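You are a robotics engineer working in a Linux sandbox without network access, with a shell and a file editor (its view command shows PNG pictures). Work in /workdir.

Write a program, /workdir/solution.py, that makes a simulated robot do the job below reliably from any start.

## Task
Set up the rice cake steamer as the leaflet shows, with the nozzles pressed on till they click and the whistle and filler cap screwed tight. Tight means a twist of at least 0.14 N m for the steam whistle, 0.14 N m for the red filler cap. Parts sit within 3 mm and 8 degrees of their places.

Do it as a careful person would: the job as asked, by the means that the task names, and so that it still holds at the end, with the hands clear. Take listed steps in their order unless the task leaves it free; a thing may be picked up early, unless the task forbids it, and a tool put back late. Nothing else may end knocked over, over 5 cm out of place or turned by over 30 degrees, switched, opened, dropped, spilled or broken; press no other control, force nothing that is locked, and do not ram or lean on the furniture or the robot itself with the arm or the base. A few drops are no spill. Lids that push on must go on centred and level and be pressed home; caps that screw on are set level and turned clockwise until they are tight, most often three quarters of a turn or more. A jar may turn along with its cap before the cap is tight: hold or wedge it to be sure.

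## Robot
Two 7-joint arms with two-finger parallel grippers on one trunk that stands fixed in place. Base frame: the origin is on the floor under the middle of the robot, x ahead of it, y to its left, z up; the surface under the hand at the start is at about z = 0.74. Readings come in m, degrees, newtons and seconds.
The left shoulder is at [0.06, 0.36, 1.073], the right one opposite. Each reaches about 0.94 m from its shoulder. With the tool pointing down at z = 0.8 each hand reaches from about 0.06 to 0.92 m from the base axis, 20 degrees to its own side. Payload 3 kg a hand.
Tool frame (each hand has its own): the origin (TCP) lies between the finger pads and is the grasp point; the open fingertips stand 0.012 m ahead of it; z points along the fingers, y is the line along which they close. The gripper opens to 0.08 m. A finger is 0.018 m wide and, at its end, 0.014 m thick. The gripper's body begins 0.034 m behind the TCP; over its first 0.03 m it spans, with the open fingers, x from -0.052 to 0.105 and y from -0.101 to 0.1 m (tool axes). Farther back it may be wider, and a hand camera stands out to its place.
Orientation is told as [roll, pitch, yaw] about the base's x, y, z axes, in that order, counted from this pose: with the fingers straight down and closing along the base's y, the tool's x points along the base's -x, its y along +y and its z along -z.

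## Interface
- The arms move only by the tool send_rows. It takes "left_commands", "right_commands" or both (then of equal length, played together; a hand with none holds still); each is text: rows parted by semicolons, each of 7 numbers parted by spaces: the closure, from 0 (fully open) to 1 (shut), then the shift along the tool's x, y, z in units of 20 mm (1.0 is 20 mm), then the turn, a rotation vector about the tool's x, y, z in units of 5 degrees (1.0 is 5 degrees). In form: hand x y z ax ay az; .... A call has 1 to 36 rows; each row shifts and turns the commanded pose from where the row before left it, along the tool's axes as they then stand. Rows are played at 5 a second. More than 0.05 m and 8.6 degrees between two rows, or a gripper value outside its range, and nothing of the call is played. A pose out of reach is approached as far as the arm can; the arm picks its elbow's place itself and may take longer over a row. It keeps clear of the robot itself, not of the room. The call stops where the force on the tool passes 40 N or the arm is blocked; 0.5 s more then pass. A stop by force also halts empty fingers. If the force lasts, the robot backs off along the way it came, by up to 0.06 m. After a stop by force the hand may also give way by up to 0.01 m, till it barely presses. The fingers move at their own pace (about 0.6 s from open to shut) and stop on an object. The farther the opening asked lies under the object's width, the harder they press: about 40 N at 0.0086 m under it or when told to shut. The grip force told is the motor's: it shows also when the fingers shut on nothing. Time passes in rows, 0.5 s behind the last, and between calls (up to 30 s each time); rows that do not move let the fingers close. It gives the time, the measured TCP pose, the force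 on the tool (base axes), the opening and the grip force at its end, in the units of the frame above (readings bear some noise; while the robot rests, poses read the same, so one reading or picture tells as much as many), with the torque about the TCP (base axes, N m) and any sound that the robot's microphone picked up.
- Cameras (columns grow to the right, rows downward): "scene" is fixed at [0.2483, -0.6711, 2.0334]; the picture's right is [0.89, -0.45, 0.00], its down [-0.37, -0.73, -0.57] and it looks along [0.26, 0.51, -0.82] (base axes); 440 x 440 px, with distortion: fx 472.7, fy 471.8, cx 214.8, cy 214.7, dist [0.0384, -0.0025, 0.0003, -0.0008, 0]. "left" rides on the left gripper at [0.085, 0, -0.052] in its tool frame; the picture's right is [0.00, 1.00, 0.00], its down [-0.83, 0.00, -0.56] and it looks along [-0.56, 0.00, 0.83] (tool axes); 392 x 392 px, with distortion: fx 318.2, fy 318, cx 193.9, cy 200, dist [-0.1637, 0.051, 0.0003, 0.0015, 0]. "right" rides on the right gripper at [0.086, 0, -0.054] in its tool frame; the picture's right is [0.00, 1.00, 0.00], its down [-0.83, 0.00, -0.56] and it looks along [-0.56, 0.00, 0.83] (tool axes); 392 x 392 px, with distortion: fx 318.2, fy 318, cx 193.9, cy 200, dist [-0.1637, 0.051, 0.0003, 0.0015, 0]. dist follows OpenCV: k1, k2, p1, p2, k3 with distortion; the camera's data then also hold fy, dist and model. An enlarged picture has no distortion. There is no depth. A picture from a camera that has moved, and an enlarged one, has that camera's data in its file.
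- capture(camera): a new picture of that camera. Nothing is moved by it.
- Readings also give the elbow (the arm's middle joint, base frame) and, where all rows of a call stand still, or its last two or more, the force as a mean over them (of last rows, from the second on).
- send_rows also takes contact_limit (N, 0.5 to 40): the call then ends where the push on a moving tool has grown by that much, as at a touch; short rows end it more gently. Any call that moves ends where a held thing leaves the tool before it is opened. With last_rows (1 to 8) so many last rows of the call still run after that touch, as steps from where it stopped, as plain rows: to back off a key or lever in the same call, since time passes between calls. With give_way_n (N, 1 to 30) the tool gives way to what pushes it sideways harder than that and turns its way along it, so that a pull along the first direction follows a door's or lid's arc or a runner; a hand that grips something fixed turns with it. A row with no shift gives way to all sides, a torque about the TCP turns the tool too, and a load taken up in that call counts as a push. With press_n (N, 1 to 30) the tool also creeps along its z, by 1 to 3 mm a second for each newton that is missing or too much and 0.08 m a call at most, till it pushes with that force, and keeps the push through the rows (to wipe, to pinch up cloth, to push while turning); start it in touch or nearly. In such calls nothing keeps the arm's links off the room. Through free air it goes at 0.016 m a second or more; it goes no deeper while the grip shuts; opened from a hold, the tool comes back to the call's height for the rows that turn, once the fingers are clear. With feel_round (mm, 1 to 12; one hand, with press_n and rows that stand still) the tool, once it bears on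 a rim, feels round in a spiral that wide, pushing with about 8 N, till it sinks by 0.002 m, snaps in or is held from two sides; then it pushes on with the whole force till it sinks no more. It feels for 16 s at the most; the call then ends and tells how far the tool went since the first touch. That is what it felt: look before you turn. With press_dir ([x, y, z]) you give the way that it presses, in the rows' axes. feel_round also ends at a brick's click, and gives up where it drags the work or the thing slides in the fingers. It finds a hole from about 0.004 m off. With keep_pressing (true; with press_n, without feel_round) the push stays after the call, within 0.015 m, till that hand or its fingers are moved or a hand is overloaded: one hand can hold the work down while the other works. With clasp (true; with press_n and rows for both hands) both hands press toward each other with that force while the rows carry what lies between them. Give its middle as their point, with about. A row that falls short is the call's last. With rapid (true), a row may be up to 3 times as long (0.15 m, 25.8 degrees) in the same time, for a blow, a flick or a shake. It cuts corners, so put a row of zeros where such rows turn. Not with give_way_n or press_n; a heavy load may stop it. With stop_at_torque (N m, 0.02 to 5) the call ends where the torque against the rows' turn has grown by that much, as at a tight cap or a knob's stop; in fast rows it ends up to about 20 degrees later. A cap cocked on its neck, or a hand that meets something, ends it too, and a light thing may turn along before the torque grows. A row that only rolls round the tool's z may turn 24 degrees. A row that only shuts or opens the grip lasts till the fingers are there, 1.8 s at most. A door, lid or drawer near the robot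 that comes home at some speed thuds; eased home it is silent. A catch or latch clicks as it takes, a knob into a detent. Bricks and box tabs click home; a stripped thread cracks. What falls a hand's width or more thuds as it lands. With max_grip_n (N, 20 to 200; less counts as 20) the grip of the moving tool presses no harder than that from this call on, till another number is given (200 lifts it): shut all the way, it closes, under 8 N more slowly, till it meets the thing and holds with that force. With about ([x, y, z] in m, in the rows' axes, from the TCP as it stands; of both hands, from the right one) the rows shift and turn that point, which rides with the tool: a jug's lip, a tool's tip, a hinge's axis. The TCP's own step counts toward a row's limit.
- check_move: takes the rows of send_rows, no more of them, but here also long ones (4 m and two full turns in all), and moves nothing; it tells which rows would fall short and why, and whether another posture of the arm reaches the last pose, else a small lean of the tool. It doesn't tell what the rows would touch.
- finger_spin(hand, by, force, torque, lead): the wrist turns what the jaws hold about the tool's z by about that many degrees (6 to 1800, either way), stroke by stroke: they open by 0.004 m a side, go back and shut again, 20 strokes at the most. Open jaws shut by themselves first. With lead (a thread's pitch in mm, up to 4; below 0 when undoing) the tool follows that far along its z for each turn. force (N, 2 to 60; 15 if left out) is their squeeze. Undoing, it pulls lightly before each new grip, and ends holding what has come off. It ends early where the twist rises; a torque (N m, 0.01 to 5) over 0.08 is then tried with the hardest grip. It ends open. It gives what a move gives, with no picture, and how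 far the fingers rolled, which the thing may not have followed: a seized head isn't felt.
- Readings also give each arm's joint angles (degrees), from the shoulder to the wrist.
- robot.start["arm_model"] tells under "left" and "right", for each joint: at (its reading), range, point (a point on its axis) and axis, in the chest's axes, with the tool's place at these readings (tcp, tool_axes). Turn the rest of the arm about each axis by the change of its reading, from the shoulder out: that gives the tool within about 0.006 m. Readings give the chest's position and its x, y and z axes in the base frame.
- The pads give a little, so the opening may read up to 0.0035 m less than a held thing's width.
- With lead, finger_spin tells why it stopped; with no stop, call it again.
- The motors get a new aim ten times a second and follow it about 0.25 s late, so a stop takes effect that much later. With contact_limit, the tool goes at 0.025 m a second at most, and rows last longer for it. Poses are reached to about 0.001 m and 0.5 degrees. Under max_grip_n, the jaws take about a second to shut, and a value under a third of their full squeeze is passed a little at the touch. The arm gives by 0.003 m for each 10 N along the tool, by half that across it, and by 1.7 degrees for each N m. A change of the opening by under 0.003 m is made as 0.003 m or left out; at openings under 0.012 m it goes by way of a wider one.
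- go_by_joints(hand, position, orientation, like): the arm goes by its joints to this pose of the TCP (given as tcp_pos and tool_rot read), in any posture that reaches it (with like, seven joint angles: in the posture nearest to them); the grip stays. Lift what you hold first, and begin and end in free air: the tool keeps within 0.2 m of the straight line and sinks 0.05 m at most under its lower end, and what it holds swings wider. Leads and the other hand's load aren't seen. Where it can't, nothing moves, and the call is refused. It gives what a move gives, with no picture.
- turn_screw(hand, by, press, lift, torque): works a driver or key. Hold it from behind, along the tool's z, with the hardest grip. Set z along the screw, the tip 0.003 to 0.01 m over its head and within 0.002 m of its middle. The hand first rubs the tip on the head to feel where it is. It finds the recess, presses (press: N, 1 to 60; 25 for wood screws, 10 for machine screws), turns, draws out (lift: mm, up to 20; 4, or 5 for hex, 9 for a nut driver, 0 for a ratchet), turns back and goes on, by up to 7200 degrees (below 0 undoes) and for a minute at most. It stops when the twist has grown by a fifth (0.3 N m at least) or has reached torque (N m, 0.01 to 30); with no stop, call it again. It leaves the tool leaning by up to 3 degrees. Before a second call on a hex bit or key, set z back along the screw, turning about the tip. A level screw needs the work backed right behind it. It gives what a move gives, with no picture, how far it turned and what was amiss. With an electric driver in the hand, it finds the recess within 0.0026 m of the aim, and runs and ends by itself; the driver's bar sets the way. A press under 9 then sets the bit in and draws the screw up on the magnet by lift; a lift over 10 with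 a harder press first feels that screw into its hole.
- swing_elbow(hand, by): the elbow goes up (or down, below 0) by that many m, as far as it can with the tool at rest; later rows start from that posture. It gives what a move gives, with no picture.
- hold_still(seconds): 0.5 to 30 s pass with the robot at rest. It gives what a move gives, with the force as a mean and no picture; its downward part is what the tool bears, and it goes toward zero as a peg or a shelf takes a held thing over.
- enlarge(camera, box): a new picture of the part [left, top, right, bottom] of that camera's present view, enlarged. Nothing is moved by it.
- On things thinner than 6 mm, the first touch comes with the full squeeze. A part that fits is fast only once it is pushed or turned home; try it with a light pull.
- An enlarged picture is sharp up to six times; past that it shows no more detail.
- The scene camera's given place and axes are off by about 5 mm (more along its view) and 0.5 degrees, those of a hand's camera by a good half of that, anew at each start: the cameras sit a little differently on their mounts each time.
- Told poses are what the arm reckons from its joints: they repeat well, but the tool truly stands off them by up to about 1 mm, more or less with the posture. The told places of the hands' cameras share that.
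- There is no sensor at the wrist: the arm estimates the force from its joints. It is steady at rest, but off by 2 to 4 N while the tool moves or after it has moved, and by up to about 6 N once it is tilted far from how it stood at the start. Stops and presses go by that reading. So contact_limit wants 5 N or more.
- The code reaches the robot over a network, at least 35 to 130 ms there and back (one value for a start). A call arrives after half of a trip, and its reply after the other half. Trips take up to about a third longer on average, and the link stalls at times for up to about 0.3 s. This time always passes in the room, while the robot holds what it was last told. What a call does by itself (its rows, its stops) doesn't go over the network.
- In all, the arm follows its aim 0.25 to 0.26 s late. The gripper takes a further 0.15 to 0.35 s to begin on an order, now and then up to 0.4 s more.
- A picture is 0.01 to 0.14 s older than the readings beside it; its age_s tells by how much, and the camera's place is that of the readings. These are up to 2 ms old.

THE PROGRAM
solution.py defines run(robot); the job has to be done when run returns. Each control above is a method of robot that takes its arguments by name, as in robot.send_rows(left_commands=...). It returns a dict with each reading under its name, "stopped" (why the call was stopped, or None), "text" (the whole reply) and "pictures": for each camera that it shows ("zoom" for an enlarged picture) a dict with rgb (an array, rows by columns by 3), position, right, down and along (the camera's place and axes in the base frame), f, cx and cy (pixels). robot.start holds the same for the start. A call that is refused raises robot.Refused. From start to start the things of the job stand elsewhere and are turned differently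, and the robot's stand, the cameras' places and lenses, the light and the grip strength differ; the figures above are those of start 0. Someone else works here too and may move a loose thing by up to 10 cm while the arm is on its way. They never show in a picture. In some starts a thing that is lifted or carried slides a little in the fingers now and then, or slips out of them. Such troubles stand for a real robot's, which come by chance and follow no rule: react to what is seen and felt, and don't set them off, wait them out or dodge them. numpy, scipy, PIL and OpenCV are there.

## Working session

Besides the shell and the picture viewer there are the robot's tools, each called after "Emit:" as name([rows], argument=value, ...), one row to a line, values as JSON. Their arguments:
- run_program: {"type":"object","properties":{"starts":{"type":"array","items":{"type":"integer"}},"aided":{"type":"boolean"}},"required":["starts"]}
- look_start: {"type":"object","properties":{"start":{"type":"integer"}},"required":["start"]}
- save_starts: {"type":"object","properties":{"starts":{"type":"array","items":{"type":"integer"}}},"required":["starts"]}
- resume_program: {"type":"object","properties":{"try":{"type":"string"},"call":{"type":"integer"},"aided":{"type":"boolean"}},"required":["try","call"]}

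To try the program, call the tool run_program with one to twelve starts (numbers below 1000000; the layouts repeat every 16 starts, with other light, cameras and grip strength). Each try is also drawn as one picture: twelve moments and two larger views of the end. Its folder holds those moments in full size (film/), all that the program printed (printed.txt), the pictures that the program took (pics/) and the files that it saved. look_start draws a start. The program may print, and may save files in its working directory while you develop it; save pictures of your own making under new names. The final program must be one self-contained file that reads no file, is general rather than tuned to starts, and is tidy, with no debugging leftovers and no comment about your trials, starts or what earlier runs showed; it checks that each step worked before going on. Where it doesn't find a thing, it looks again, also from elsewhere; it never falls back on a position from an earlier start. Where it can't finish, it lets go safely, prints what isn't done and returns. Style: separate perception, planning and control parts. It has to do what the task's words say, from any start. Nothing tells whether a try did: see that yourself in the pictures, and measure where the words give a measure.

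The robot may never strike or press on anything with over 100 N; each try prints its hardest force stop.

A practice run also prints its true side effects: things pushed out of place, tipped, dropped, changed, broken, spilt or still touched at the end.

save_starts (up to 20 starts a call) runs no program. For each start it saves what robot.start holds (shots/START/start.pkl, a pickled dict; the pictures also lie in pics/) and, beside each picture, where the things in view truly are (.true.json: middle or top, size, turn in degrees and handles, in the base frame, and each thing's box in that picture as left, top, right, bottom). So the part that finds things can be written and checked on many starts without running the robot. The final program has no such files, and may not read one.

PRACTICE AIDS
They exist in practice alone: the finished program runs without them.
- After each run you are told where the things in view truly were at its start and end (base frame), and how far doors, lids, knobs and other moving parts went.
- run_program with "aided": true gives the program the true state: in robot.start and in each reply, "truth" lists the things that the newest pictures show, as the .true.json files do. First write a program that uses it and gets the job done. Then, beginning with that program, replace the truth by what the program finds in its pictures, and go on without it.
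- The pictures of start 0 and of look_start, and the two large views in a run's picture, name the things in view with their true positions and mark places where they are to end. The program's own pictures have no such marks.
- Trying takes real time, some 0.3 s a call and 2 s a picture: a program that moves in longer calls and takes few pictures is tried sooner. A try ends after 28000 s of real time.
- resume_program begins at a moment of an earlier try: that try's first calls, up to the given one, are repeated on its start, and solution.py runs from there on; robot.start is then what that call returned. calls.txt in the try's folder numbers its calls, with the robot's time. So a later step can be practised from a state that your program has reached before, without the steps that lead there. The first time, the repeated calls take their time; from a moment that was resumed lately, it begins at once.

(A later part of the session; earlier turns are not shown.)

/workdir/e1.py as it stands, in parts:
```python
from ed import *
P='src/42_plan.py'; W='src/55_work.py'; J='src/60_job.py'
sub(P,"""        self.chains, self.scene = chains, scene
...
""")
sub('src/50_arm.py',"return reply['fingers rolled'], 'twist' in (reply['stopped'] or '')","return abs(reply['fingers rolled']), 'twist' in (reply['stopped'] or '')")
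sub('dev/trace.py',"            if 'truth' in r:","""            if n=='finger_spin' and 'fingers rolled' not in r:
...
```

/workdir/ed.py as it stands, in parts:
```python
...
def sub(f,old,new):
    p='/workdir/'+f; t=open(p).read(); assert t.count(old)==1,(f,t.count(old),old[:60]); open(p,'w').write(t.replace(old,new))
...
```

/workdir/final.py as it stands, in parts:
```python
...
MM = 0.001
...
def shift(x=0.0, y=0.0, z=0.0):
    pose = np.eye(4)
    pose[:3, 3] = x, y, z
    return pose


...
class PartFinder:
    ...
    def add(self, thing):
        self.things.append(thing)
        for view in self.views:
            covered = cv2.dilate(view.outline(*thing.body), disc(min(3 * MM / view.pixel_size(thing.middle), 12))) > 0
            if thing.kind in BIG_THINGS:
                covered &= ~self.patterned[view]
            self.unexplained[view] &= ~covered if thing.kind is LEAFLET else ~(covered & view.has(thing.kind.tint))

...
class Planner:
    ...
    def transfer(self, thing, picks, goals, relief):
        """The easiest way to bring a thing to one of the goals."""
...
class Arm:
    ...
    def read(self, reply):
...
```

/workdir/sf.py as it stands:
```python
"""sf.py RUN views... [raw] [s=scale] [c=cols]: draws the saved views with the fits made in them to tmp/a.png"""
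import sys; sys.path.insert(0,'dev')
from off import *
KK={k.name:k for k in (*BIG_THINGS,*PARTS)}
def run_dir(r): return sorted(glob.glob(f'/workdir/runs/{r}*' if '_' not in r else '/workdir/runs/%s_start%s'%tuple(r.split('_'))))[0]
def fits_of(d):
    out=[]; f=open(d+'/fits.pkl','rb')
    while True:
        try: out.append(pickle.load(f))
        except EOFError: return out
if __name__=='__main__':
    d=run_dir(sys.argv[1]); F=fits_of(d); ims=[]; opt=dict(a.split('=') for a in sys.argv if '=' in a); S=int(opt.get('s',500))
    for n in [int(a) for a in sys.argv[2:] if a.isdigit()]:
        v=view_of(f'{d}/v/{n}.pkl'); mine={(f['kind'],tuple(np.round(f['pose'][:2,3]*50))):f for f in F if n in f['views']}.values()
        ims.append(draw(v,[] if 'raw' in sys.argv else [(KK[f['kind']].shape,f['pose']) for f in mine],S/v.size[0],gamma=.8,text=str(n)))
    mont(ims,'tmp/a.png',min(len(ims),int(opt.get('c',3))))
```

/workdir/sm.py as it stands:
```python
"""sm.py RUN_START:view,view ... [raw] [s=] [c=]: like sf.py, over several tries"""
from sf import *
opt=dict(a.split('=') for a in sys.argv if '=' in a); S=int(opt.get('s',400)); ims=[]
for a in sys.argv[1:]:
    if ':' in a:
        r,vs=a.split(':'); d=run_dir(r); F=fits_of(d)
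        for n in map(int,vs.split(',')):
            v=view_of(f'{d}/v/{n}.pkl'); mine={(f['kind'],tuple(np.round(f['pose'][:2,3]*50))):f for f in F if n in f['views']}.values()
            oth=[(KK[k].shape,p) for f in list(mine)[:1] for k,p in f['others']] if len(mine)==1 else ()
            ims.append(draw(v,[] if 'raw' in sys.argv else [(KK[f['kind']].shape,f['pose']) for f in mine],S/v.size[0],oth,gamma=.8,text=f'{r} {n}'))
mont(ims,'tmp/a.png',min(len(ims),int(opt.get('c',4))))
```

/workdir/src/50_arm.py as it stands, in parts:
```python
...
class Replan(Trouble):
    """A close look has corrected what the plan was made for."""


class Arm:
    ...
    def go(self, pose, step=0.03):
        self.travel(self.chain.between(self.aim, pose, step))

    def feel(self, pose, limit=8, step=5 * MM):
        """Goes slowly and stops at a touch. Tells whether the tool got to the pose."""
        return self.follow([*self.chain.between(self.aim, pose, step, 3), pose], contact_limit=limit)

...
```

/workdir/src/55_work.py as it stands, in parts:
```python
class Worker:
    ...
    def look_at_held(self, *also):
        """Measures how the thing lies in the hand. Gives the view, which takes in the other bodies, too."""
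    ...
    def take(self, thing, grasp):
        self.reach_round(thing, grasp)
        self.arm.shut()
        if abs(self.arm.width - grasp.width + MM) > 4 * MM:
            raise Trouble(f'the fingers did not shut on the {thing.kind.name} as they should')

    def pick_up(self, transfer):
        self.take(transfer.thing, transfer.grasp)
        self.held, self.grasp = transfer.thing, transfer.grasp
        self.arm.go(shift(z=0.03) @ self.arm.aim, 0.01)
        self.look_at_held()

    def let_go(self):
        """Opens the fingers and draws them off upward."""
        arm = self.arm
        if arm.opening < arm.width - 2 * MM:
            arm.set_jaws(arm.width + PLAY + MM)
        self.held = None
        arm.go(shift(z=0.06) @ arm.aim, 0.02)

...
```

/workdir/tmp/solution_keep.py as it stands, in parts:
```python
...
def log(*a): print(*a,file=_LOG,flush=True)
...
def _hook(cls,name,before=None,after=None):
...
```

```bash
cd /workdir && cat > t36.py <<'E'
import glob,re,numpy as np
n=0
for d in sorted(glob.glob('runs/0*')):
    if int(d[5:8])<16: continue
    try: L=open(d+'/log.txt').read().splitlines()
    except: continue
    idx=[i for i,l in enumerate(L) if l.startswith('PLAN')]+[len(L)]
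    for a,b in zip(idx,idx[1:]):
        W=[float(m[1]) for l in L[a:b] if (m:=re.search(r' w([\d.]+)/(\d+)',l)) and int(m[2])>10]
        n+=1
        if len(W)>1 and W[1]>1 and abs(W[0]-W[1])>0.5: print(d[5:],L[a][:70],W[:5],[l.strip()[12:] for l in L[a:b] if 'locate_held' in l][:1])
print(n)
E
python3 t36.py; grep -n "pusher" -A14 runs/019_start36/log.txt | grep -B8 -A8 "left the tool" | cut -c1-200
```

```text
018_start35 PLAN strainer [786.3 -250.1 748.5] t0 mount right lean0 op35 c1.6/3.2 [24.1, 24.9, 24.0, 24.0, 24.0] ['strainer [73] s0.98 n102 [0.5 0.0 1.4](-0.0 0.2 -0.0)']
018_start41 PLAN pusher [451.1 67.8 885.7] t4 mount right lean4 op27 c1.8/3.3 [17.7, 16.5, 16.5, 16.5, 16.5] ['pusher [155] s0.51 n156 [0.4 -1.2 0.1](0.7 -0.4 -0.0)']
021_start49 PLAN mould [850.2 -57.2 776.0] t0 mount left lean38 op47 c5.7/10.3 [37.5, 35.4, 35.4, 35.4, 35.4] ['mould [135] s0.97 n364 [13.9 -0.2 16.1](0.2 1.9 -0.2)']
027_start65 PLAN mould [848.8 -56.3 776.1] t0 mount left lean38 op47 c5.5/10.1 [37.5, 35.6, 0.0, 0.0, 0.0] ['mould [118] s0.99 n359 [10.0 0.8 18.5](-1.1 1.3 0.9)']
893
786-  #929 t1365 send l n4 [548.4 113.4 816.9] [0.2, 15.0, -130.1] F [0.6, 0.6, 2.0] w36.3/0 
787-  #930 t1367 send l n2 [548.5 113.4 816.9] [0.2, 15.0, -130.0] F [0.4, 0.7, 1.9] w72.2/0 
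788:    locate pusher [178] s0.73 n248 [-0.5 -0.3 1.1](-0.0 -0.3 0.1)
789-  #932 t1368 send l n2 [548.9 112.5 797.0] [0.0, 14.9, -129.5] F [-0.3, 0.6, 1.4] w72.2/0 
790-  #933 t1371 send l n10 contact_limit=8 [548.2 112.9 756.9] [-0.1, 15.0, -130.0] F [0.0, 0.2, 0.1] w72.2/0 
791:    locate pusher [179] s0.80 n191 [1.7 0.9 0.7](0.0 -0.3 0.2)
792:    locate pusher [178, 179] s0.76 n440 [0.0 -0.2 -0.7](0.0 -0.6 0.5)
793-  #935 t1372 send l n2 contact_limit=8 [548.1 111.4 756.2] [-0.1, 15.0, -130.0] F [0.5, 0.2, 0.3] w72.2/0 
794-  #936 t1373 send l n2 [548.1 111.4 756.2] [-0.1, 15.0, -130.0] F [0.5, 0.2, 0.4] w16.5/37 STOP:row 1: the held thing left the tool; the commanded pose is now the measured one
795-  #937 t1375 send l n5 [548.1 111.3 785.6] [-0.1, 14.9, -130.0] F [1.0, 0.7, -0.8] w16.5/38 
796:    locate_held pusher [180] s0.88 n172 [10.4 -0.4 3.3](0.2 0.8 -0.4)
797-  #939 t1380 send l n18 [640.4 3.6 1004.4] [1.6, -73.0, -99.2] F [-2.1, 0.4, -3.0] w16.5/38 
798:    locate_held pusher [181] s0.88 n166 [-0.3 0.1 0.1](-0.0 0.3 0.1)
799-  #941 t1382 send l n6 [634.2 -43.7 993.5] [1.7, -73.0, -99.2] F [-1.8, 1.2, -0.3] w16.5/38 
800-  #942 t1384 send l n4 contact_limit=8 [634.7 -43.5 981.2] [0.6, -73.4, -98.2] F [-2.4, 0.8, -0.8] w16.5/38 
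801-  #943 t1385 send l n3 contact_limit=8 [634.1 -42.8 973.8] [0.6, -73.3, -98.2] F [-2.2, 0.3, -1.5] w16.5/38 
802-  #944 t1388 send l n15 contact_limit=6 [634.3 -43.2 941.4] [0.7, -73.3, -98.3] F [-2.1, 0.4, -1.1] w16.4/38 STOP:row 14: touch
```

```bash
cd /workdir && export OMP_NUM_THREADS=1 OPENBLAS_NUM_THREADS=1 && cat > t36.py <<'E'
import glob,re,numpy as np
for d in sorted(glob.glob('runs/0*')):
    if int(d[5:8])<12: continue
    try: L=open(d+'/log.txt').read().splitlines()
    except: continue
    idx=[i for i,l in enumerate(L) if l.startswith('PLAN')]+[len(L)]
    for a,b in zip(idx,idx[1:]):
        W=[float(m[1]) for l in L[a:b] if (m:=re.search(r' w([\d.]+)/(\d+)',l)) and int(m[2])>10]
        m=re.search(r'lean(\d+)',L[a])
        if 'mould' in L[a] and m and int(m[1])>=20 and ' t0 ' in L[a]: print(d[5:],L[a][5:70],W[:3],[l.strip()[18:] for l in L[a:b] if 'locate_held' in l][:1])
E
python3 t36.py; python3 sm.py 027_65:117,118 021_49:134,135 s=420 c=4
```

```text
016_start18 mould [915.0 -277.2 776.1] t0 mount right lean26 op47 c4.0/7.7 [38.1, 38.1, 38.1] ['[129] s0.86 n346 [-0.0 0.2 -0.2](-0.3 0.8 0.2)']
017_start33 mould [847.9 -56.7 776.0] t0 mount right lean26 op47 c3.9/8.0 [37.6, 37.6, 37.6] ['[174] s0.97 n342 [0.4 -0.1 0.5](-0.1 1.4 0.0)']
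017_start37 mould [804.0 -168.9 776.0] t0 mount right lean26 op47 c3.7/7.6 [37.1, 37.1, 36.8] ['[121] s0.97 n341 [-0.2 -0.1 0.0](0.2 1.2 -0.1)']
019_start34 mould [914.8 -276.7 776.1] t0 mount right lean26 op47 c4.0/7.8 [37.4, 37.4, 37.4] ['[152] s0.85 n342 [0.0 0.1 -0.1](-0.0 0.5 0.0)']
021_start49 mould [850.2 -57.2 776.0] t0 mount left lean38 op47 c5.7/10.3 [37.5, 35.4, 35.4] ['[135] s0.97 n364 [13.9 -0.2 16.1](0.2 1.9 -0.2)']
021_start50 mould [916.7 -278.0 776.0] t0 mount right lean26 op47 c4.1/7.8 [37.0, 37.0, 37.0] ['[103] s0.97 n342 [-0.3 -0.1 -0.0](0.2 -0.3 -0.1)']
021_start53 mould [803.9 -169.8 776.1] t0 mount right lean26 op47 c3.7/7.6 [37.0, 37.0, 37.0] ['[142] s0.98 n342 [0.1 0.1 0.1](0.0 1.6 0.0)']
027_start65 mould [848.8 -56.3 776.1] t0 mount left lean38 op47 c5.5/10.1 [37.5, 35.6, 0.0] ['[118] s0.99 n359 [10.0 0.8 18.5](-1.1 1.3 0.9)']
027_start66 mould [915.3 -277.2 776.1] t0 mount right lean26 op47 c4.0/7.8 [37.9, 37.9, 37.9] ['[103] s0.95 n344 [0.0 -0.1 0.1](0.1 1.4 -0.0)']
```

View /workdir/tmp/a.png

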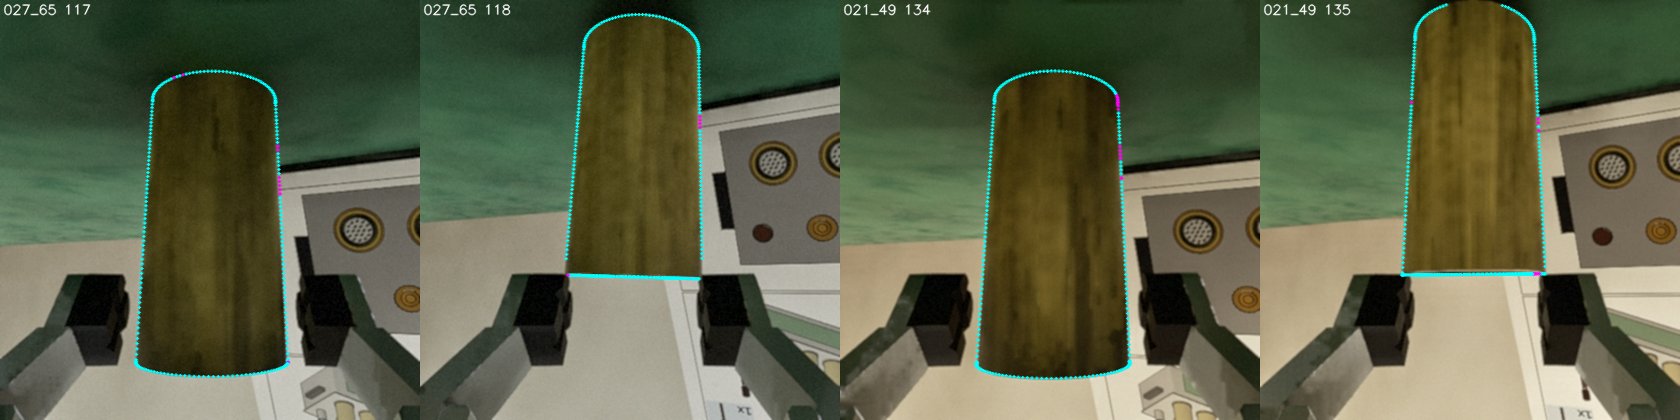

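```bash
cd /workdir && python3 - <<'E'
from ed import *
sub('src/55_work.py','''    def pick_up(self, transfer):
        self.take(transfer.thing, transfer.grasp)
        self.held, self.grasp = transfer.thing, transfer.grasp
        self.arm.go(shift(z=0.03) @ self.arm.aim, 0.01)
        self.look_at_held()
''','''    def pick_up(self, transfer):
        """Lifts the thing a little. If it slides to the pads' edges, which then close further, it is put back."""
        arm, thing = self.arms[transfer.grasp.side], transfer.thing
        self.take(thing, transfer.grasp)
        self.held, self.grasp, width = thing, transfer.grasp, arm.width
        arm.go(shift(z=0.03) @ arm.aim, 0.01)
        if 1.5 * MM < width - arm.width < width / 2:
            arm.feel(shift(z=-0.03) @ arm.aim, limit=6)
            self.let_go()
            self.planner.shunned.append(self.venture)
            raise Replan(f'the {thing.kind.name} has slid to the fingertips')
        self.look_at_held()
''')
sub('src/50_arm.py','''"""A close look has corrected what the plan was made for."""''','''"""What was seen or felt at close range calls for another grasp."""''')
E
cat ed.py; cat dev/trace.py; cat build.py; echo "runs/027_start65 591" > tmp/resume.txt; cat tmp/resume.txt; python3 build.py trace; awk 'length>120' src/*.py
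```

```text
"""Small helpers for editing the sources."""
import re
def sub(f,old,new):
    p='/workdir/'+f; t=open(p).read(); assert t.count(old)==1,(f,t.count(old),old[:60]); open(p,'w').write(t.replace(old,new))
def func(f,name,new):
    """Replaces the function or method of that name (with nothing, if new is empty)."""
    p='/workdir/'+f; L=open(p).read().split('\n'); i=[k for k,l in enumerate(L) if re.match(r'\s*def %s\('%name,l)]; assert len(i)==1,(f,name,i); i=i[0]
    ind=len(L[i])-len(L[i].lstrip()); j=i+1
    while j<len(L) and (not L[j].strip() or len(L[j])-len(L[j].lstrip())>ind): j+=1
    if new:
        while not L[j-1].strip(): j-=1
    L[i:j]=new.strip('\n').split('\n') if new else []
    open(p,'w').write('\n'.join(L).rstrip('\n')+'\n')
import pickle, time, os, sys
np.set_printoptions(precision=2,suppress=True,linewidth=200)
_LOG=open('log.txt','w'); CALLS=[0]; NV=[0]; TRUTH={}; NOW=[0]; J={}
def log(*a): print(*a,file=_LOG,flush=True)
def fmt(p): return '[%.1f %.1f %.1f]'%tuple(np.asarray(p)[:3]*1e3)
def dfmt(a,b):
    d=difference(a,b); return fmt(d)+'(%.1f %.1f %.1f)'%tuple(np.degrees(d[3:]))
def short(t): return t.replace('the force on the tool changed by as much as was asked','touch').replace("; the commanded pose now lies on the row's line, as far along as the tool got",'').replace('stopped in ','').replace(' (left hand)','').replace(' (right hand)','')
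class Spy:
    def __init__(s,r): s.r=r; s.start=r.start; s.Refused=r.Refused
    def __getattr__(s,n):
        f=getattr(s.r,n)
        def g(**k):
            try: r=f(**k)
            except s.Refused as e: log('  REFUSED',n,e); raise
            CALLS[0]+=1; NOW[0]=r.get('time',NOW[0])
            if n=='finger_spin' and 'fingers rolled' not in r:
                log('KEYS',list(r)); r['fingers rolled']=float(r['text'].split('fingers rolled:')[1].split()[0])
            if 'truth' in r: TRUTH['last']=r['truth']
            if n not in('enlarge','capture'):
                h=k.get('hand') or ('left' if 'left_commands' in k else 'right'); rows=k.get(h+'_commands','').count(';')+1
                extra=[l for l in r['text'].split('\n') if l.strip() and not l.startswith(('time','left_','right_','chest','left joints','right joints','stopped'))]
                log('  #%d t%.0f %s %s n%d'%(CALLS[0],r['time'],n[:4],h[0],rows),*('%s=%s'%(a,b) for a,b in k.items() if 'commands' not in a and a not in('hand','press_dir','max_grip_n','position','orientation','like')),fmt(r[h+'_tcp_pos']),r[h+'_tool_rot'],'F',r[h+'_wrist_force'],'w%.1f/%.0f'%(r[h+'_gripper_width']*1e3,r[h+'_gripper_force']),'STOP:'+short(r['stopped']) if r['stopped'] else '',*extra,*(('from',J.get(h),'to',np.int32(r[h+'_joint angles']),fmt(k['position'])) if 'like' in k else ())); J[h]=np.int32(r[h+'_joint angles'])
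            return r
        return g
def keep(name,view,**extra):
    d=dict(png=cv2.imencode('.png',view.rgb[:,:,::-1])[1],f=view.focal,cx=view.centre[0]+.5,cy=view.centre[1]+.5,camera=view.camera,blockers=[(s.boxes/MM,p) for s,p in view.blockers[:1]],**extra)
    pickle.dump(d,open(name+'.pkl','wb'))
os.makedirs('v',exist_ok=True)
_view=Arm.view
def view(self,picture):
    v=_view(self,picture); NV[0]+=1; v.n=NV[0]; keep('v/%d'%v.n,v,tool=self.pose,truth=TRUTH.get('last')); return v
Arm.view=view
FITS=open('fits.pkl','wb'); KK={k.name:k for k in (*BIG_THINGS,*PARTS)}; SH={id(k.shape):k.name for k in KK.values()}
def _wrap(name):
    f=globals()[name]
    def g(thing,views,*a,**k):
        fit=f(thing,views,*a,**k); vs=[v.n for v in (views if isinstance(views,list) else [views])]
        others=a[1] if name=='locate_held' else a[0]
        pickle.dump(dict(fn=name,kind=thing.kind.name,guess=thing.pose,pose=fit.pose,views=vs,support=fit.support,caller=sys._getframe(1).f_code.co_name,others=[(SH[id(s)],p) for s,p in others if id(s) in SH]),FITS); FITS.flush()
        m=shift(*thing.kind.shape.middle); T=inverse(a[0]) if name=='locate_held' else np.eye(4)
        if sys._getframe(1).f_code.co_name!='refresh' or fit.support<.65: log('   ',name,thing.kind.name,vs,'s%.2f n%d'%(fit.support,fit.count),dfmt(T@fit.pose@m,T@thing.pose@m))
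        return fit
    globals()[name]=g
_wrap('locate'); _wrap('locate_held')
def save_state(job,tag=''):
    s=job.scene; w=job.worker; st=dict(table=s.table,things=[(t.kind.name,t.pose) for t in s.things],mounted=[(k.name,k.seats.index(seat),s.things.index(t),t in s.fast) for (k,seat),t in s.mounted.items()],first={k.name:v for k,v in s.first_seen.items()},side=w.arm.side,
        arms={h:{k:v for k,v in a.__dict__.items() if k not in('robot','chain')} for h,a in w.arms.items()})
    pickle.dump(st,open('v/state_%d.pkl'%CALLS[0],'wb')); log('STATE',CALLS[0],tag,'cpu %.0f'%time.process_time(),'real %.0f'%(time.time()-T0))
T0=time.time()
def _hook(cls,name,before=None,after=None):
    f=getattr(cls,name)
    def g(self,*a,**k):
        if before: before(self,*a,**k)
        try: r=f(self,*a,**k)
        except Trouble as e:
            if name in('do','review','set_down'): log('TROUBLE',name,e)
            raise
        if after: after(self,r,*a,**k)
        return r
    setattr(cls,name,g)
def tdesc(t): return '%s %s t%.0f'%(t.kind.name,fmt(t.middle),tilt_of(t.pose))
_hook(Job,'do',lambda j,k,s:save_state(j,'%s %d'%(k.name,k.seats.index(s))))
_hook(Job,'take_stock',lambda j,**k:save_state(j,'stock'))
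_hook(Job,'choose',None,lambda j,t,*a:log('PLAN',tdesc(t.thing),t.ending,t.grasp.side,'lean%.0f op%.0f c%.1f/%.1f'%(180-tilt_of(t.grasp.tool),t.grasp.opening*1e3,t.grasp.cost,t.cost)))
_hook(Scene,'refresh',None,lambda s,r,v:r and log('GONE',v.n,[tdesc(t) for t in r]))
_ls=is_seated
def is_seated(thing,view,others):
    fits=[]; fe=fit_edges
    globals()['fit_edges']=lambda *a,**k:fits.append(fe(*a,**k)) or fits[-1]
    try: r=_ls(thing,view,others)
    finally: globals()['fit_edges']=fe
    fit=max(fits,key=lambda f:f.support); m=shift(*thing.kind.shape.middle); who=sys._getframe(1).f_code.co_name; ok=bool(r)
    pickle.dump(dict(fn='seated',kind=thing.kind.name,guess=thing.pose,pose=fit.pose,views=[view.n],support=fit.support,caller=who+'-+'[ok],others=[(SH[id(s)],p) for s,p in others if id(s) in SH]),FITS); FITS.flush()
    log('    seated',who,ok,thing.kind.name,[view.n],'s%.2f n%d'%(fit.support,fit.count),dfmt(fit.pose@m,thing.pose@m)); return r
_ir=is_reversed
def is_reversed(t,v):
    r=_ir(t,v)
    if r: log('REVERSED',tdesc(t),v.n)
    return r
_hook(Worker,'review',None,lambda w,r:r or log('REVIEW changed',[(k.name,k.seats.index(s)) for k,s in w.scene.mounted]))
OLD=[]
def _surveyed(s,r,views):
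    log('SURVEY',views[0].n,views[-1].n,'missing',[k.name for k in s.missing()],'changed',[tdesc(t) for t in s.things if OLD and not any(k is t.kind and length(m-t.middle)<.006 for k,m in OLD)])
    pickle.dump([(t.kind.name,t.pose) for t in s.things],open('v/survey_%d.pkl'%views[0].n,'wb'))
_hook(Scene,'survey',lambda s,v:OLD.__setitem__(slice(None),[(t.kind,t.middle) for t in s.things]),_surveyed)
_hook(Worker,'insert',None,lambda w,r,g:log('INSERT',w.held.kind.name,r,dfmt(w.arm.pose@w.grasp.hold,g),'lean%.0f'%(180-tilt_of(w.arm.pose))))
_hook(Arm,'twist',None,lambda a,r,*x,**k:log('TWIST',np.array(r),'mean %.2f'%np.mean(r[-5:])))
def open_job(robot):
    spy=Spy(robot); st=None
    if robot.start.get('time',1)>0:
        folder,call,*more=open('/workdir/tmp/resume.txt').read().split(); spy.start=pickle.load(open(f'/workdir/runs/{folder}/v/start.pkl','rb')); st=pickle.load(open(f'/workdir/runs/{folder}/v/state_{call}.pkl','rb')); CALLS[0]=int(call)
    pickle.dump(spy.start,open('v/start.pkl','wb')); job=Job(spy)
    if st:
        s=job.scene; s.table=st['table']; s.things=[Thing(KK[n],p) for n,p in st['things']]; s.mounted={(KK[n],KK[n].seats[j]):s.things[i] for n,j,i,f in st['mounted']}; s.fast={s.things[i] for n,j,i,f in st['mounted'] if f}; s.first_seen={KK[n]:v for n,v in st['first'].items()}
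        for h,a in job.worker.arms.items(): a.__dict__.update(st['arms'][h])
        job.worker.arm=job.worker.arms[st['side']]
        if not more: job.take_stock=lambda **k:job.__dict__.pop('take_stock')
    return job
def run(robot):
    cv2.setNumThreads(1); job=open_job(robot); job.run(); job.report(); save_state(job,'end')
    import resource; log('RSS',resource.getrusage(resource.RUSAGE_SELF).ru_maxrss//1024)
"""build.py [dev modules...]: joins src/*.py into solution.py; dev modules are appended for practice runs."""
import glob,sys
text='\n\n'.join(open(f).read() for f in sorted(glob.glob('/workdir/src/*.py')))
open('/workdir/final.py','w').write(text)
for m in sys.argv[1:]: text+='\n\n'+open(f'/workdir/dev/{m}.py').read()
open('/workdir/solution.py','w').write(text); compile(text,'solution.py','exec'); print(len(text.split('\n')),'lines')
runs/027_start65 591
2304 lines
```

```bash
cd /workdir && echo "027_start65 591" > tmp/resume.txt && grep -n "slid to the" solution.py && grep -c "class Spy" solution.py
```

```text
1911:            raise Replan(f'the {thing.kind.name} has slid to the fingertips')
1
```

Emit:
resume_program(try="027_start65", call=591)

```text
start 65: the program ran to its end; ended at 1150 s after 150 calls; force stops 0; side effects: none; picture: runs/028_start65/film.png
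truly, at the start (base frame, m): steamer boiler middle [0.731, 0.186, 0.782], turned -70.0 degrees; steamer lid middle [0.841, 0.576, 0.76], turned -177.0 degrees; cake strainer middle [0.871, -0.134, 0.748], turned 83.0 degrees; bamboo mould middle [0.432, 0.071, 0.776], turned -131.0 degrees; cake strainer middle [0.66, -0.066, 0.748], turned 6.0 degrees; bamboo mould middle [0.556, -0.219, 0.776], turned -159.0 degrees; cake strainer middle [0.525, 0.07, 0.748], turned -53.0 degrees; bamboo mould middle [0.647, -0.172, 0.776], turned -170.0 degrees; cake strainer middle [0.791, -0.209, 0.748], turned -134.0 degrees; bamboo mould middle [0.85, -0.057, 0.776], turned -145.0 degrees; cake pusher middle [0.718, -0.254, 0.803], turned -92.0 degrees; steam nozzle middle [0.863, 0.398, 0.749], turned 77.0 degrees; steam nozzle middle [0.48, 0.365, 0.749], turned 165.0 degrees; steam nozzle middle [0.514, 0.266, 0.749], turned -172.0 degrees; steam nozzle middle [0.537, 0.536, 0.749], turned 14.0 degrees; steam whistle middle [0.577, -0.103, 0.75], turned -47.0 degrees
truly, at the end (base frame, m): steamer boiler middle [0.73, 0.187, 0.782], turned -70.0 degrees; steamer lid middle [0.73, 0.186, 0.837], turned 110.0 degrees; bamboo mould middle [0.79, 0.112, 0.868], turned -82.0 degrees; bamboo mould middle [0.75, 0.225, 0.868], turned -145.0 degrees; cake strainer middle [0.791, 0.112, 0.848], turned -33.0 degrees; bamboo mould middle [0.77, 0.168, 0.868], turned -151.0 degrees; bamboo mould middle [0.729, 0.282, 0.868], turned 146.0 degrees; cake pusher middle [0.659, 0.275, 0.887], turned -114.0 degrees; steam nozzle middle [0.73, 0.282, 0.837], turned 81.0 degrees; steam nozzle middle [0.75, 0.225, 0.837], turned 109.0 degrees; steam nozzle middle [0.771, 0.169,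 0.837], turned -167.0 degrees; steam nozzle middle [0.791, 0.112, 0.837], turned -56.0 degrees; steam whistle middle [0.68, 0.226, 0.858], turned -80.0 degrees; red filler cap middle [0.73, 0.09, 0.835], turned 98.0 degrees
Trouble with the mould: the left arm did not get through (stopped in row 5 (left hand): the held thing left the tool; the commanded pose is now the measured one).
The steamer is set up.
```

```bash
cd /workdir && cut -c1-200 runs/028_start65/log.txt | grep -E "PLAN|TROUBLE|locate_held|SURVEY|/3[0-9]" | head -30
```

```text
PLAN mould [848.8 -56.3 776.1] t0 mount left lean38 op47 c5.5/10.1
  #605 t975 send l n2 [847.5 -55.1 804.0] [0.0, -38.1, -21.5] F [0.8, -0.5, 1.2] w37.5/36 
TROUBLE do the left arm did not get through (stopped in row 5 (left hand): the held thing left the tool; the commanded pose is now the measured one)
SURVEY 4 11 missing [] changed ['mould [850.9 -58.9 776.0] t0']
PLAN mould [852.1 -59.1 776.0] t0 mount left lean38 op47 c6.1/10.6
  #687 t1066 send l n2 [850.0 -58.4 804.3] [-0.2, 37.9, 146.4] F [0.1, -1.4, 1.0] w37.3/35 
  #688 t1068 send l n5 [849.8 -58.4 833.8] [-0.1, 37.9, 146.4] F [-0.2, -1.0, 1.0] w37.3/35 
    locate_held mould [22] s0.96 n256 [-0.6 0.1 0.4](0.0 -0.1 0.0)
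  #690 t1076 send l n36 [761.6 237.7 990.1] [-33.0, 9.1, 15.6] F [1.1, -1.1, -0.2] w37.1/35 
  #691 t1079 send l n11 [737.3 316.3 956.7] [0.0, 38.1, 79.7] F [1.9, -1.7, -0.6] w37.1/35 
    locate_held mould [23] s0.94 n256 [-0.1 0.1 0.4](0.0 -1.1 0.0)
  #693 t1081 send l n5 [729.3 284.8 944.6] [0.1, 39.1, 79.7] F [2.3, -2.0, -0.8] w37.1/35 
  #694 t1083 send l n4 contact_limit=8 [729.8 285.1 932.2] [0.0, 39.0, 80.1] F [1.8, -1.0, 0.1] w37.1/35 
  #695 t1084 send l n3 contact_limit=8 [729.6 284.9 924.0] [0.1, 39.0, 80.2] F [1.9, -0.7, -0.3] w37.1/35 
  #696 t1087 send l n13 contact_limit=6 [729.5 285.1 896.5] [0.0, 39.1, 80.1] F [1.4, -2.4, 0.3] w37.1/35 STOP:row 11: touch
PLAN pusher [718.3 -252.3 802.1] t0 mount right lean26 op27 c3.6/7.8
  #715 t1112 send r n2 [716.9 -254.1 850.6] [-0.1, -26.0, 72.6] F [0.1, 1.2, 2.0] w17.7/34 
  #716 t1113 send r n5 [716.7 -254.1 880.1] [-0.1, -26.0, 72.6] F [0.0, 1.5, 0.7] w17.7/35 
    locate_held pusher [28] s0.80 n174 [-0.9 0.0 -0.1](-0.0 -0.0 0.0)
  #718 t1119 send r n21 [645.2 260.0 999.4] [-0.1, -26.0, 50.2] F [-1.9, -0.4, 0.7] w17.7/35 
    locate_held pusher [29] s0.78 n156 [-0.0 -0.0 0.1](0.0 0.1 -0.0)
  #720 t1121 send r n4 [658.3 274.3 988.6] [-0.1, -26.0, 49.7] F [-1.0, -0.6, 1.4] w17.7/35 
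  #721 t1122 send r n4 contact_limit=8 [658.2 274.3 976.3] [-0.1, -26.0, 49.7] F [-1.9, 0.2, 1.7] w17.7/35 
  #722 t1123 send r n3 contact_limit=8 [658.2 274.6 966.8] [-0.1, -26.0, 49.7] F [-2.1, 0.2, 1.9] w17.7/35 
  #723 t1127 send r n14 contact_limit=6 [658.0 274.8 934.1] [0.0, -25.9, 50.2] F [-1.2, 0.9, 2.1] w17.7/35 STOP:row 14: touch
```

```bash
cd /workdir && cat > dev/putback.py <<'E'
FORCED=set()
def _widen(w,r,thing,grasp):
    if thing.kind not in FORCED:
        FORCED.add(thing.kind); w.arm.width+=2*MM; log('FORCED put-back',thing.kind.name)
_hook(Worker,'take',None,_widen)
E
python3 build.py trace putback
```

```text
2311 lines
```

Emit:
run_program(starts=[49,66])

```text
start 49: the program ran to its end; ended at 1416 s after 992 calls; force stops 0; side effects: none; picture: runs/029_start49/film.png
truly, at the start (base frame, m): steamer boiler middle [0.731, 0.186, 0.782], turned -70.0 degrees; steamer lid middle [0.841, 0.576, 0.76], turned -177.0 degrees; cake strainer middle [0.871, -0.134, 0.748], turned 83.0 degrees; bamboo mould middle [0.432, 0.071, 0.776], turned -131.0 degrees; cake strainer middle [0.66, -0.066, 0.748], turned 6.0 degrees; bamboo mould middle [0.556, -0.219, 0.776], turned -159.0 degrees; cake strainer middle [0.525, 0.07, 0.748], turned -53.0 degrees; bamboo mould middle [0.647, -0.172, 0.776], turned -170.0 degrees; cake strainer middle [0.791, -0.209, 0.748], turned -134.0 degrees; bamboo mould middle [0.85, -0.057, 0.776], turned -145.0 degrees; cake pusher middle [0.718, -0.254, 0.803], turned -92.0 degrees; steam nozzle middle [0.863, 0.398, 0.749], turned 77.0 degrees; steam nozzle middle [0.48, 0.365, 0.749], turned 165.0 degrees; steam nozzle middle [0.514, 0.266, 0.749], turned -172.0 degrees; steam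 nozzle middle [0.537, 0.536, 0.749], turned 14.0 degrees; steam whistle middle [0.577, -0.103, 0.75], turned -47.0 degrees
truly, at the end (base frame, m): steamer boiler middle [0.731, 0.186, 0.782], turned -70.0 degrees; steamer lid middle [0.73, 0.185, 0.837], turned -70.0 degrees; bamboo mould middle [0.669, 0.259, 0.868], turned -21.0 degrees; bamboo mould middle [0.709, 0.146, 0.868], turned -142.0 degrees; cake strainer middle [0.669, 0.259, 0.848], turned 86.0 degrees; bamboo mould middle [0.689, 0.202, 0.868], turned -90.0 degrees; bamboo mould middle [0.729, 0.09, 0.868], turned -89.0 degrees; cake pusher middle [0.8, 0.095, 0.887], turned -165.0 degrees; steam nozzle middle [0.73, 0.089, 0.837], turned 48.0 degrees; steam nozzle middle [0.71, 0.146, 0.838], turned -41.0 degrees; steam nozzle middle [0.69, 0.203, 0.837], turned 43.0 degrees; steam nozzle middle [0.67, 0.259, 0.837], turned 48.0 degrees; steam whistle middle [0.78, 0.145, 0.858], turned -129.0 degrees; red filler cap middle [0.731, 0.281, 0.835], turned 51.0 degrees
Trouble with the filler cap: the filler cap is not where it was.
Trouble with the whistle: the whistle is not where it was.
Trouble with the nozzle: the left arm did not get through (stopped in row 8 (left hand): the held thing left the tool; the commanded pose is now the measured one).
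The steamer is set up.

start 66: the program ran to its end; ended at 1516 s after 915 calls; force stops 0; side effects: none; picture: runs/029_start66/film.png
truly, at the start (base frame, m): steamer boiler middle [0.585, 0.186, 0.782], turned 92.0 degrees; steamer lid middle [0.699, 0.574, 0.76], turned 149.0 degrees; cake strainer middle [0.839, -0.309, 0.748], turned -36.0 degrees; bamboo mould middle [0.75, 0.043, 0.776], turned -86.0 degrees; cake strainer middle [0.565, -0.228, 0.748], turned -171.0 degrees; bamboo mould middle [0.715, -0.31, 0.776], turned -92.0 degrees; cake strainer middle [0.73, 0.099, 0.748], turned 30.0 degrees; bamboo mould middle [0.397, 0.044, 0.776], turned 115.0 degrees; cake strainer middle [0.488, -0.07, 0.748], turned 27.0 degrees; bamboo mould middle [0.915, -0.277, 0.776], turned -28.0 degrees; cake pusher middle [0.608, -0.23, 0.803], turned -83.0 degrees; steam nozzle middle [0.344, 0.247, 0.749], turned -27.0 degrees; steam nozzle middle [0.718, 0.295, 0.749], turned 27.0 degrees; steam nozzle middle [0.498, 0.387, 0.749], turned 84.0 degrees; steam nozzle middle [0.436, 0.252, 0.749], turned 39.0 degrees; steam whistle middle [0.66, -0.145, 0.75], turned -47.0 degrees
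truly, at the end (base frame, m): steamer boiler middle [0.617, 0.249, 0.782], turned 92.0 degrees; steamer lid middle [0.616, 0.248, 0.837], turned 92.0 degrees; bamboo mould middle [0.65, 0.158, 0.868], turned -12.0 degrees; bamboo mould middle [0.646, 0.278, 0.868], turned -102.0 degrees; cake strainer middle [0.646, 0.338, 0.849], turned 23.0 degrees; bamboo mould middle [0.648, 0.218, 0.868], turned 101.0 degrees; cake strainer middle [0.65, 0.158, 0.848], turned -44.0 degrees; bamboo mould middle [0.645, 0.337, 0.868], turned 130.0 degrees; cake pusher middle [0.578, 0.354, 0.887], turned 178.0 degrees; steam nozzle middle [0.651, 0.158, 0.837], turned 31.0 degrees; steam nozzle middle [0.646, 0.338, 0.838], turned 80.0 degrees; steam nozzle middle [0.647, 0.278, 0.837], turned 116.0 degrees; steam nozzle middle [0.649, 0.218, 0.838], turned -15.0 degrees; steam whistle middle [0.581, 0.302, 0.858], turned -134.0 degrees; red filler cap middle [0.586, 0.157, 0.835], turned -120.0 degrees
Trouble with the lid: the boiler is not where it was.
Trouble with the pusher: the left arm did not get through (stopped in row 5 (left hand): the held thing left the tool; the commanded pose is now the measured one).
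The steamer is set up.
```

```bash
cd /workdir && for s in 49 66; do echo == $s; grep -E -A4 "FORCED" runs/029_start$s/log.txt | grep -E "FORCED|contact_limit" | cut -c1-170; grep -E "TROUBLE|SURVEY|GONE" runs/029_start$s/log.txt | cut -c1-200; done
```

```text
== 49
FORCED put-back lid
  #88 t80 send l n8 contact_limit=6 [842.1 557.9 770.0] [1.5, -8.0, 3.0] F [0.7, -0.5, -4.0] w23.5/43 
FORCED put-back filler cap
  #233 t231 send r n8 contact_limit=6 [855.1 -327.4 755.0] [0.1, 0.1, -30.1] F [-0.8, 1.1, -1.4] w31.6/42 
FORCED put-back whistle
  #332 t438 send r n8 contact_limit=6 [586.9 -114.3 756.6] [0.1, -16.3, 98.0] F [0.3, 1.1, -2.0] w13.8/43 
FORCED put-back nozzle
  #505 t747 send l n8 contact_limit=6 [536.9 536.1 757.3] [0.1, 0.0, -75.1] F [-0.3, -0.6, -1.0] w26.2/43 
FORCED put-back strainer
  #706 t997 send l n8 contact_limit=6 [525.2 69.9 759.1] [-0.1, 0.0, 179.8] F [-0.4, -0.7, 2.0] w24.3/43 
FORCED put-back mould
  #830 t1187 send l n8 contact_limit=6 [433.1 71.6 804.6] [0.0, -0.1, 12.4] F [1.0, -1.0, -0.1] w37.8/43 
FORCED put-back pusher
  #950 t1356 send r n8 contact_limit=6 [717.6 -255.0 849.9] [0.4, -26.0, 73.6] F [0.7, -0.8, 1.5] w17.8/43 
SURVEY 1 8 missing [] changed []
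TROUBLE do the filler cap is not where it was
SURVEY 26 33 missing [] changed ['filler cap [856.0 -327.8 747.1] t0']
GONE 63 ['whistle [577.3 -103.5 750.3] t97']
TROUBLE do the whistle is not where it was
SURVEY 64 71 missing [] changed ['whistle [583.5 -95.6 750.3] t96']
TROUBLE do the left arm did not get through (stopped in row 8 (left hand): the held thing left the tool; the commanded pose is now the measured one)
SURVEY 116 123 missing [] changed ['nozzle [838.9 328.2 749.2] t0']
== 66
FORCED put-back lid
  #88 t82 send l n8 contact_limit=6 [690.9 559.2 769.5] [0.5, 0.0, -30.7] F [-0.6, 1.3, -3.0] w23.5/34 
FORCED put-back filler cap
  #233 t223 send r n8 contact_limit=6 [710.4 -30.8 755.1] [0.0, 0.0, 105.0] F [0.0, -0.7, 0.1] w32.2/34 
FORCED put-back whistle
  #312 t392 send r n8 contact_limit=6 [673.8 -140.5 757.3] [-0.1, -26.0, -154.6] F [-0.9, -0.7, -1.2] w13.9/33 
FORCED put-back nozzle
  #396 t614 send r n8 contact_limit=6 [343.8 246.9 758.0] [0.0, -0.1, 120.0] F [1.1, -1.2, -0.6] w26.4/34 
FORCED put-back strainer
  #520 t826 send l n8 contact_limit=6 [487.7 -70.2 758.2] [-0.2, 0.1, -134.9] F [-0.9, 0.1, 0.1] w24.2/34 
FORCED put-back mould
  #623 t1064 send l n8 contact_limit=6 [749.6 42.3 805.1] [0.0, 0.0, -15.8] F [1.0, -0.1, -0.3] w37.2/34 
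FORCED put-back pusher
SURVEY 1 8 missing [] changed []
TROUBLE do the boiler is not where it was
SURVEY 19 26 missing [] changed ['boiler [617.8 248.7 782.5] t0']
TROUBLE do the left arm did not get through (stopped in row 5 (left hand): the held thing left the tool; the commanded pose is now the measured one)
SURVEY 152 159 missing [] changed []
```

```bash
cd /workdir && python3 build.py trace
```

```text
2304 lines
```

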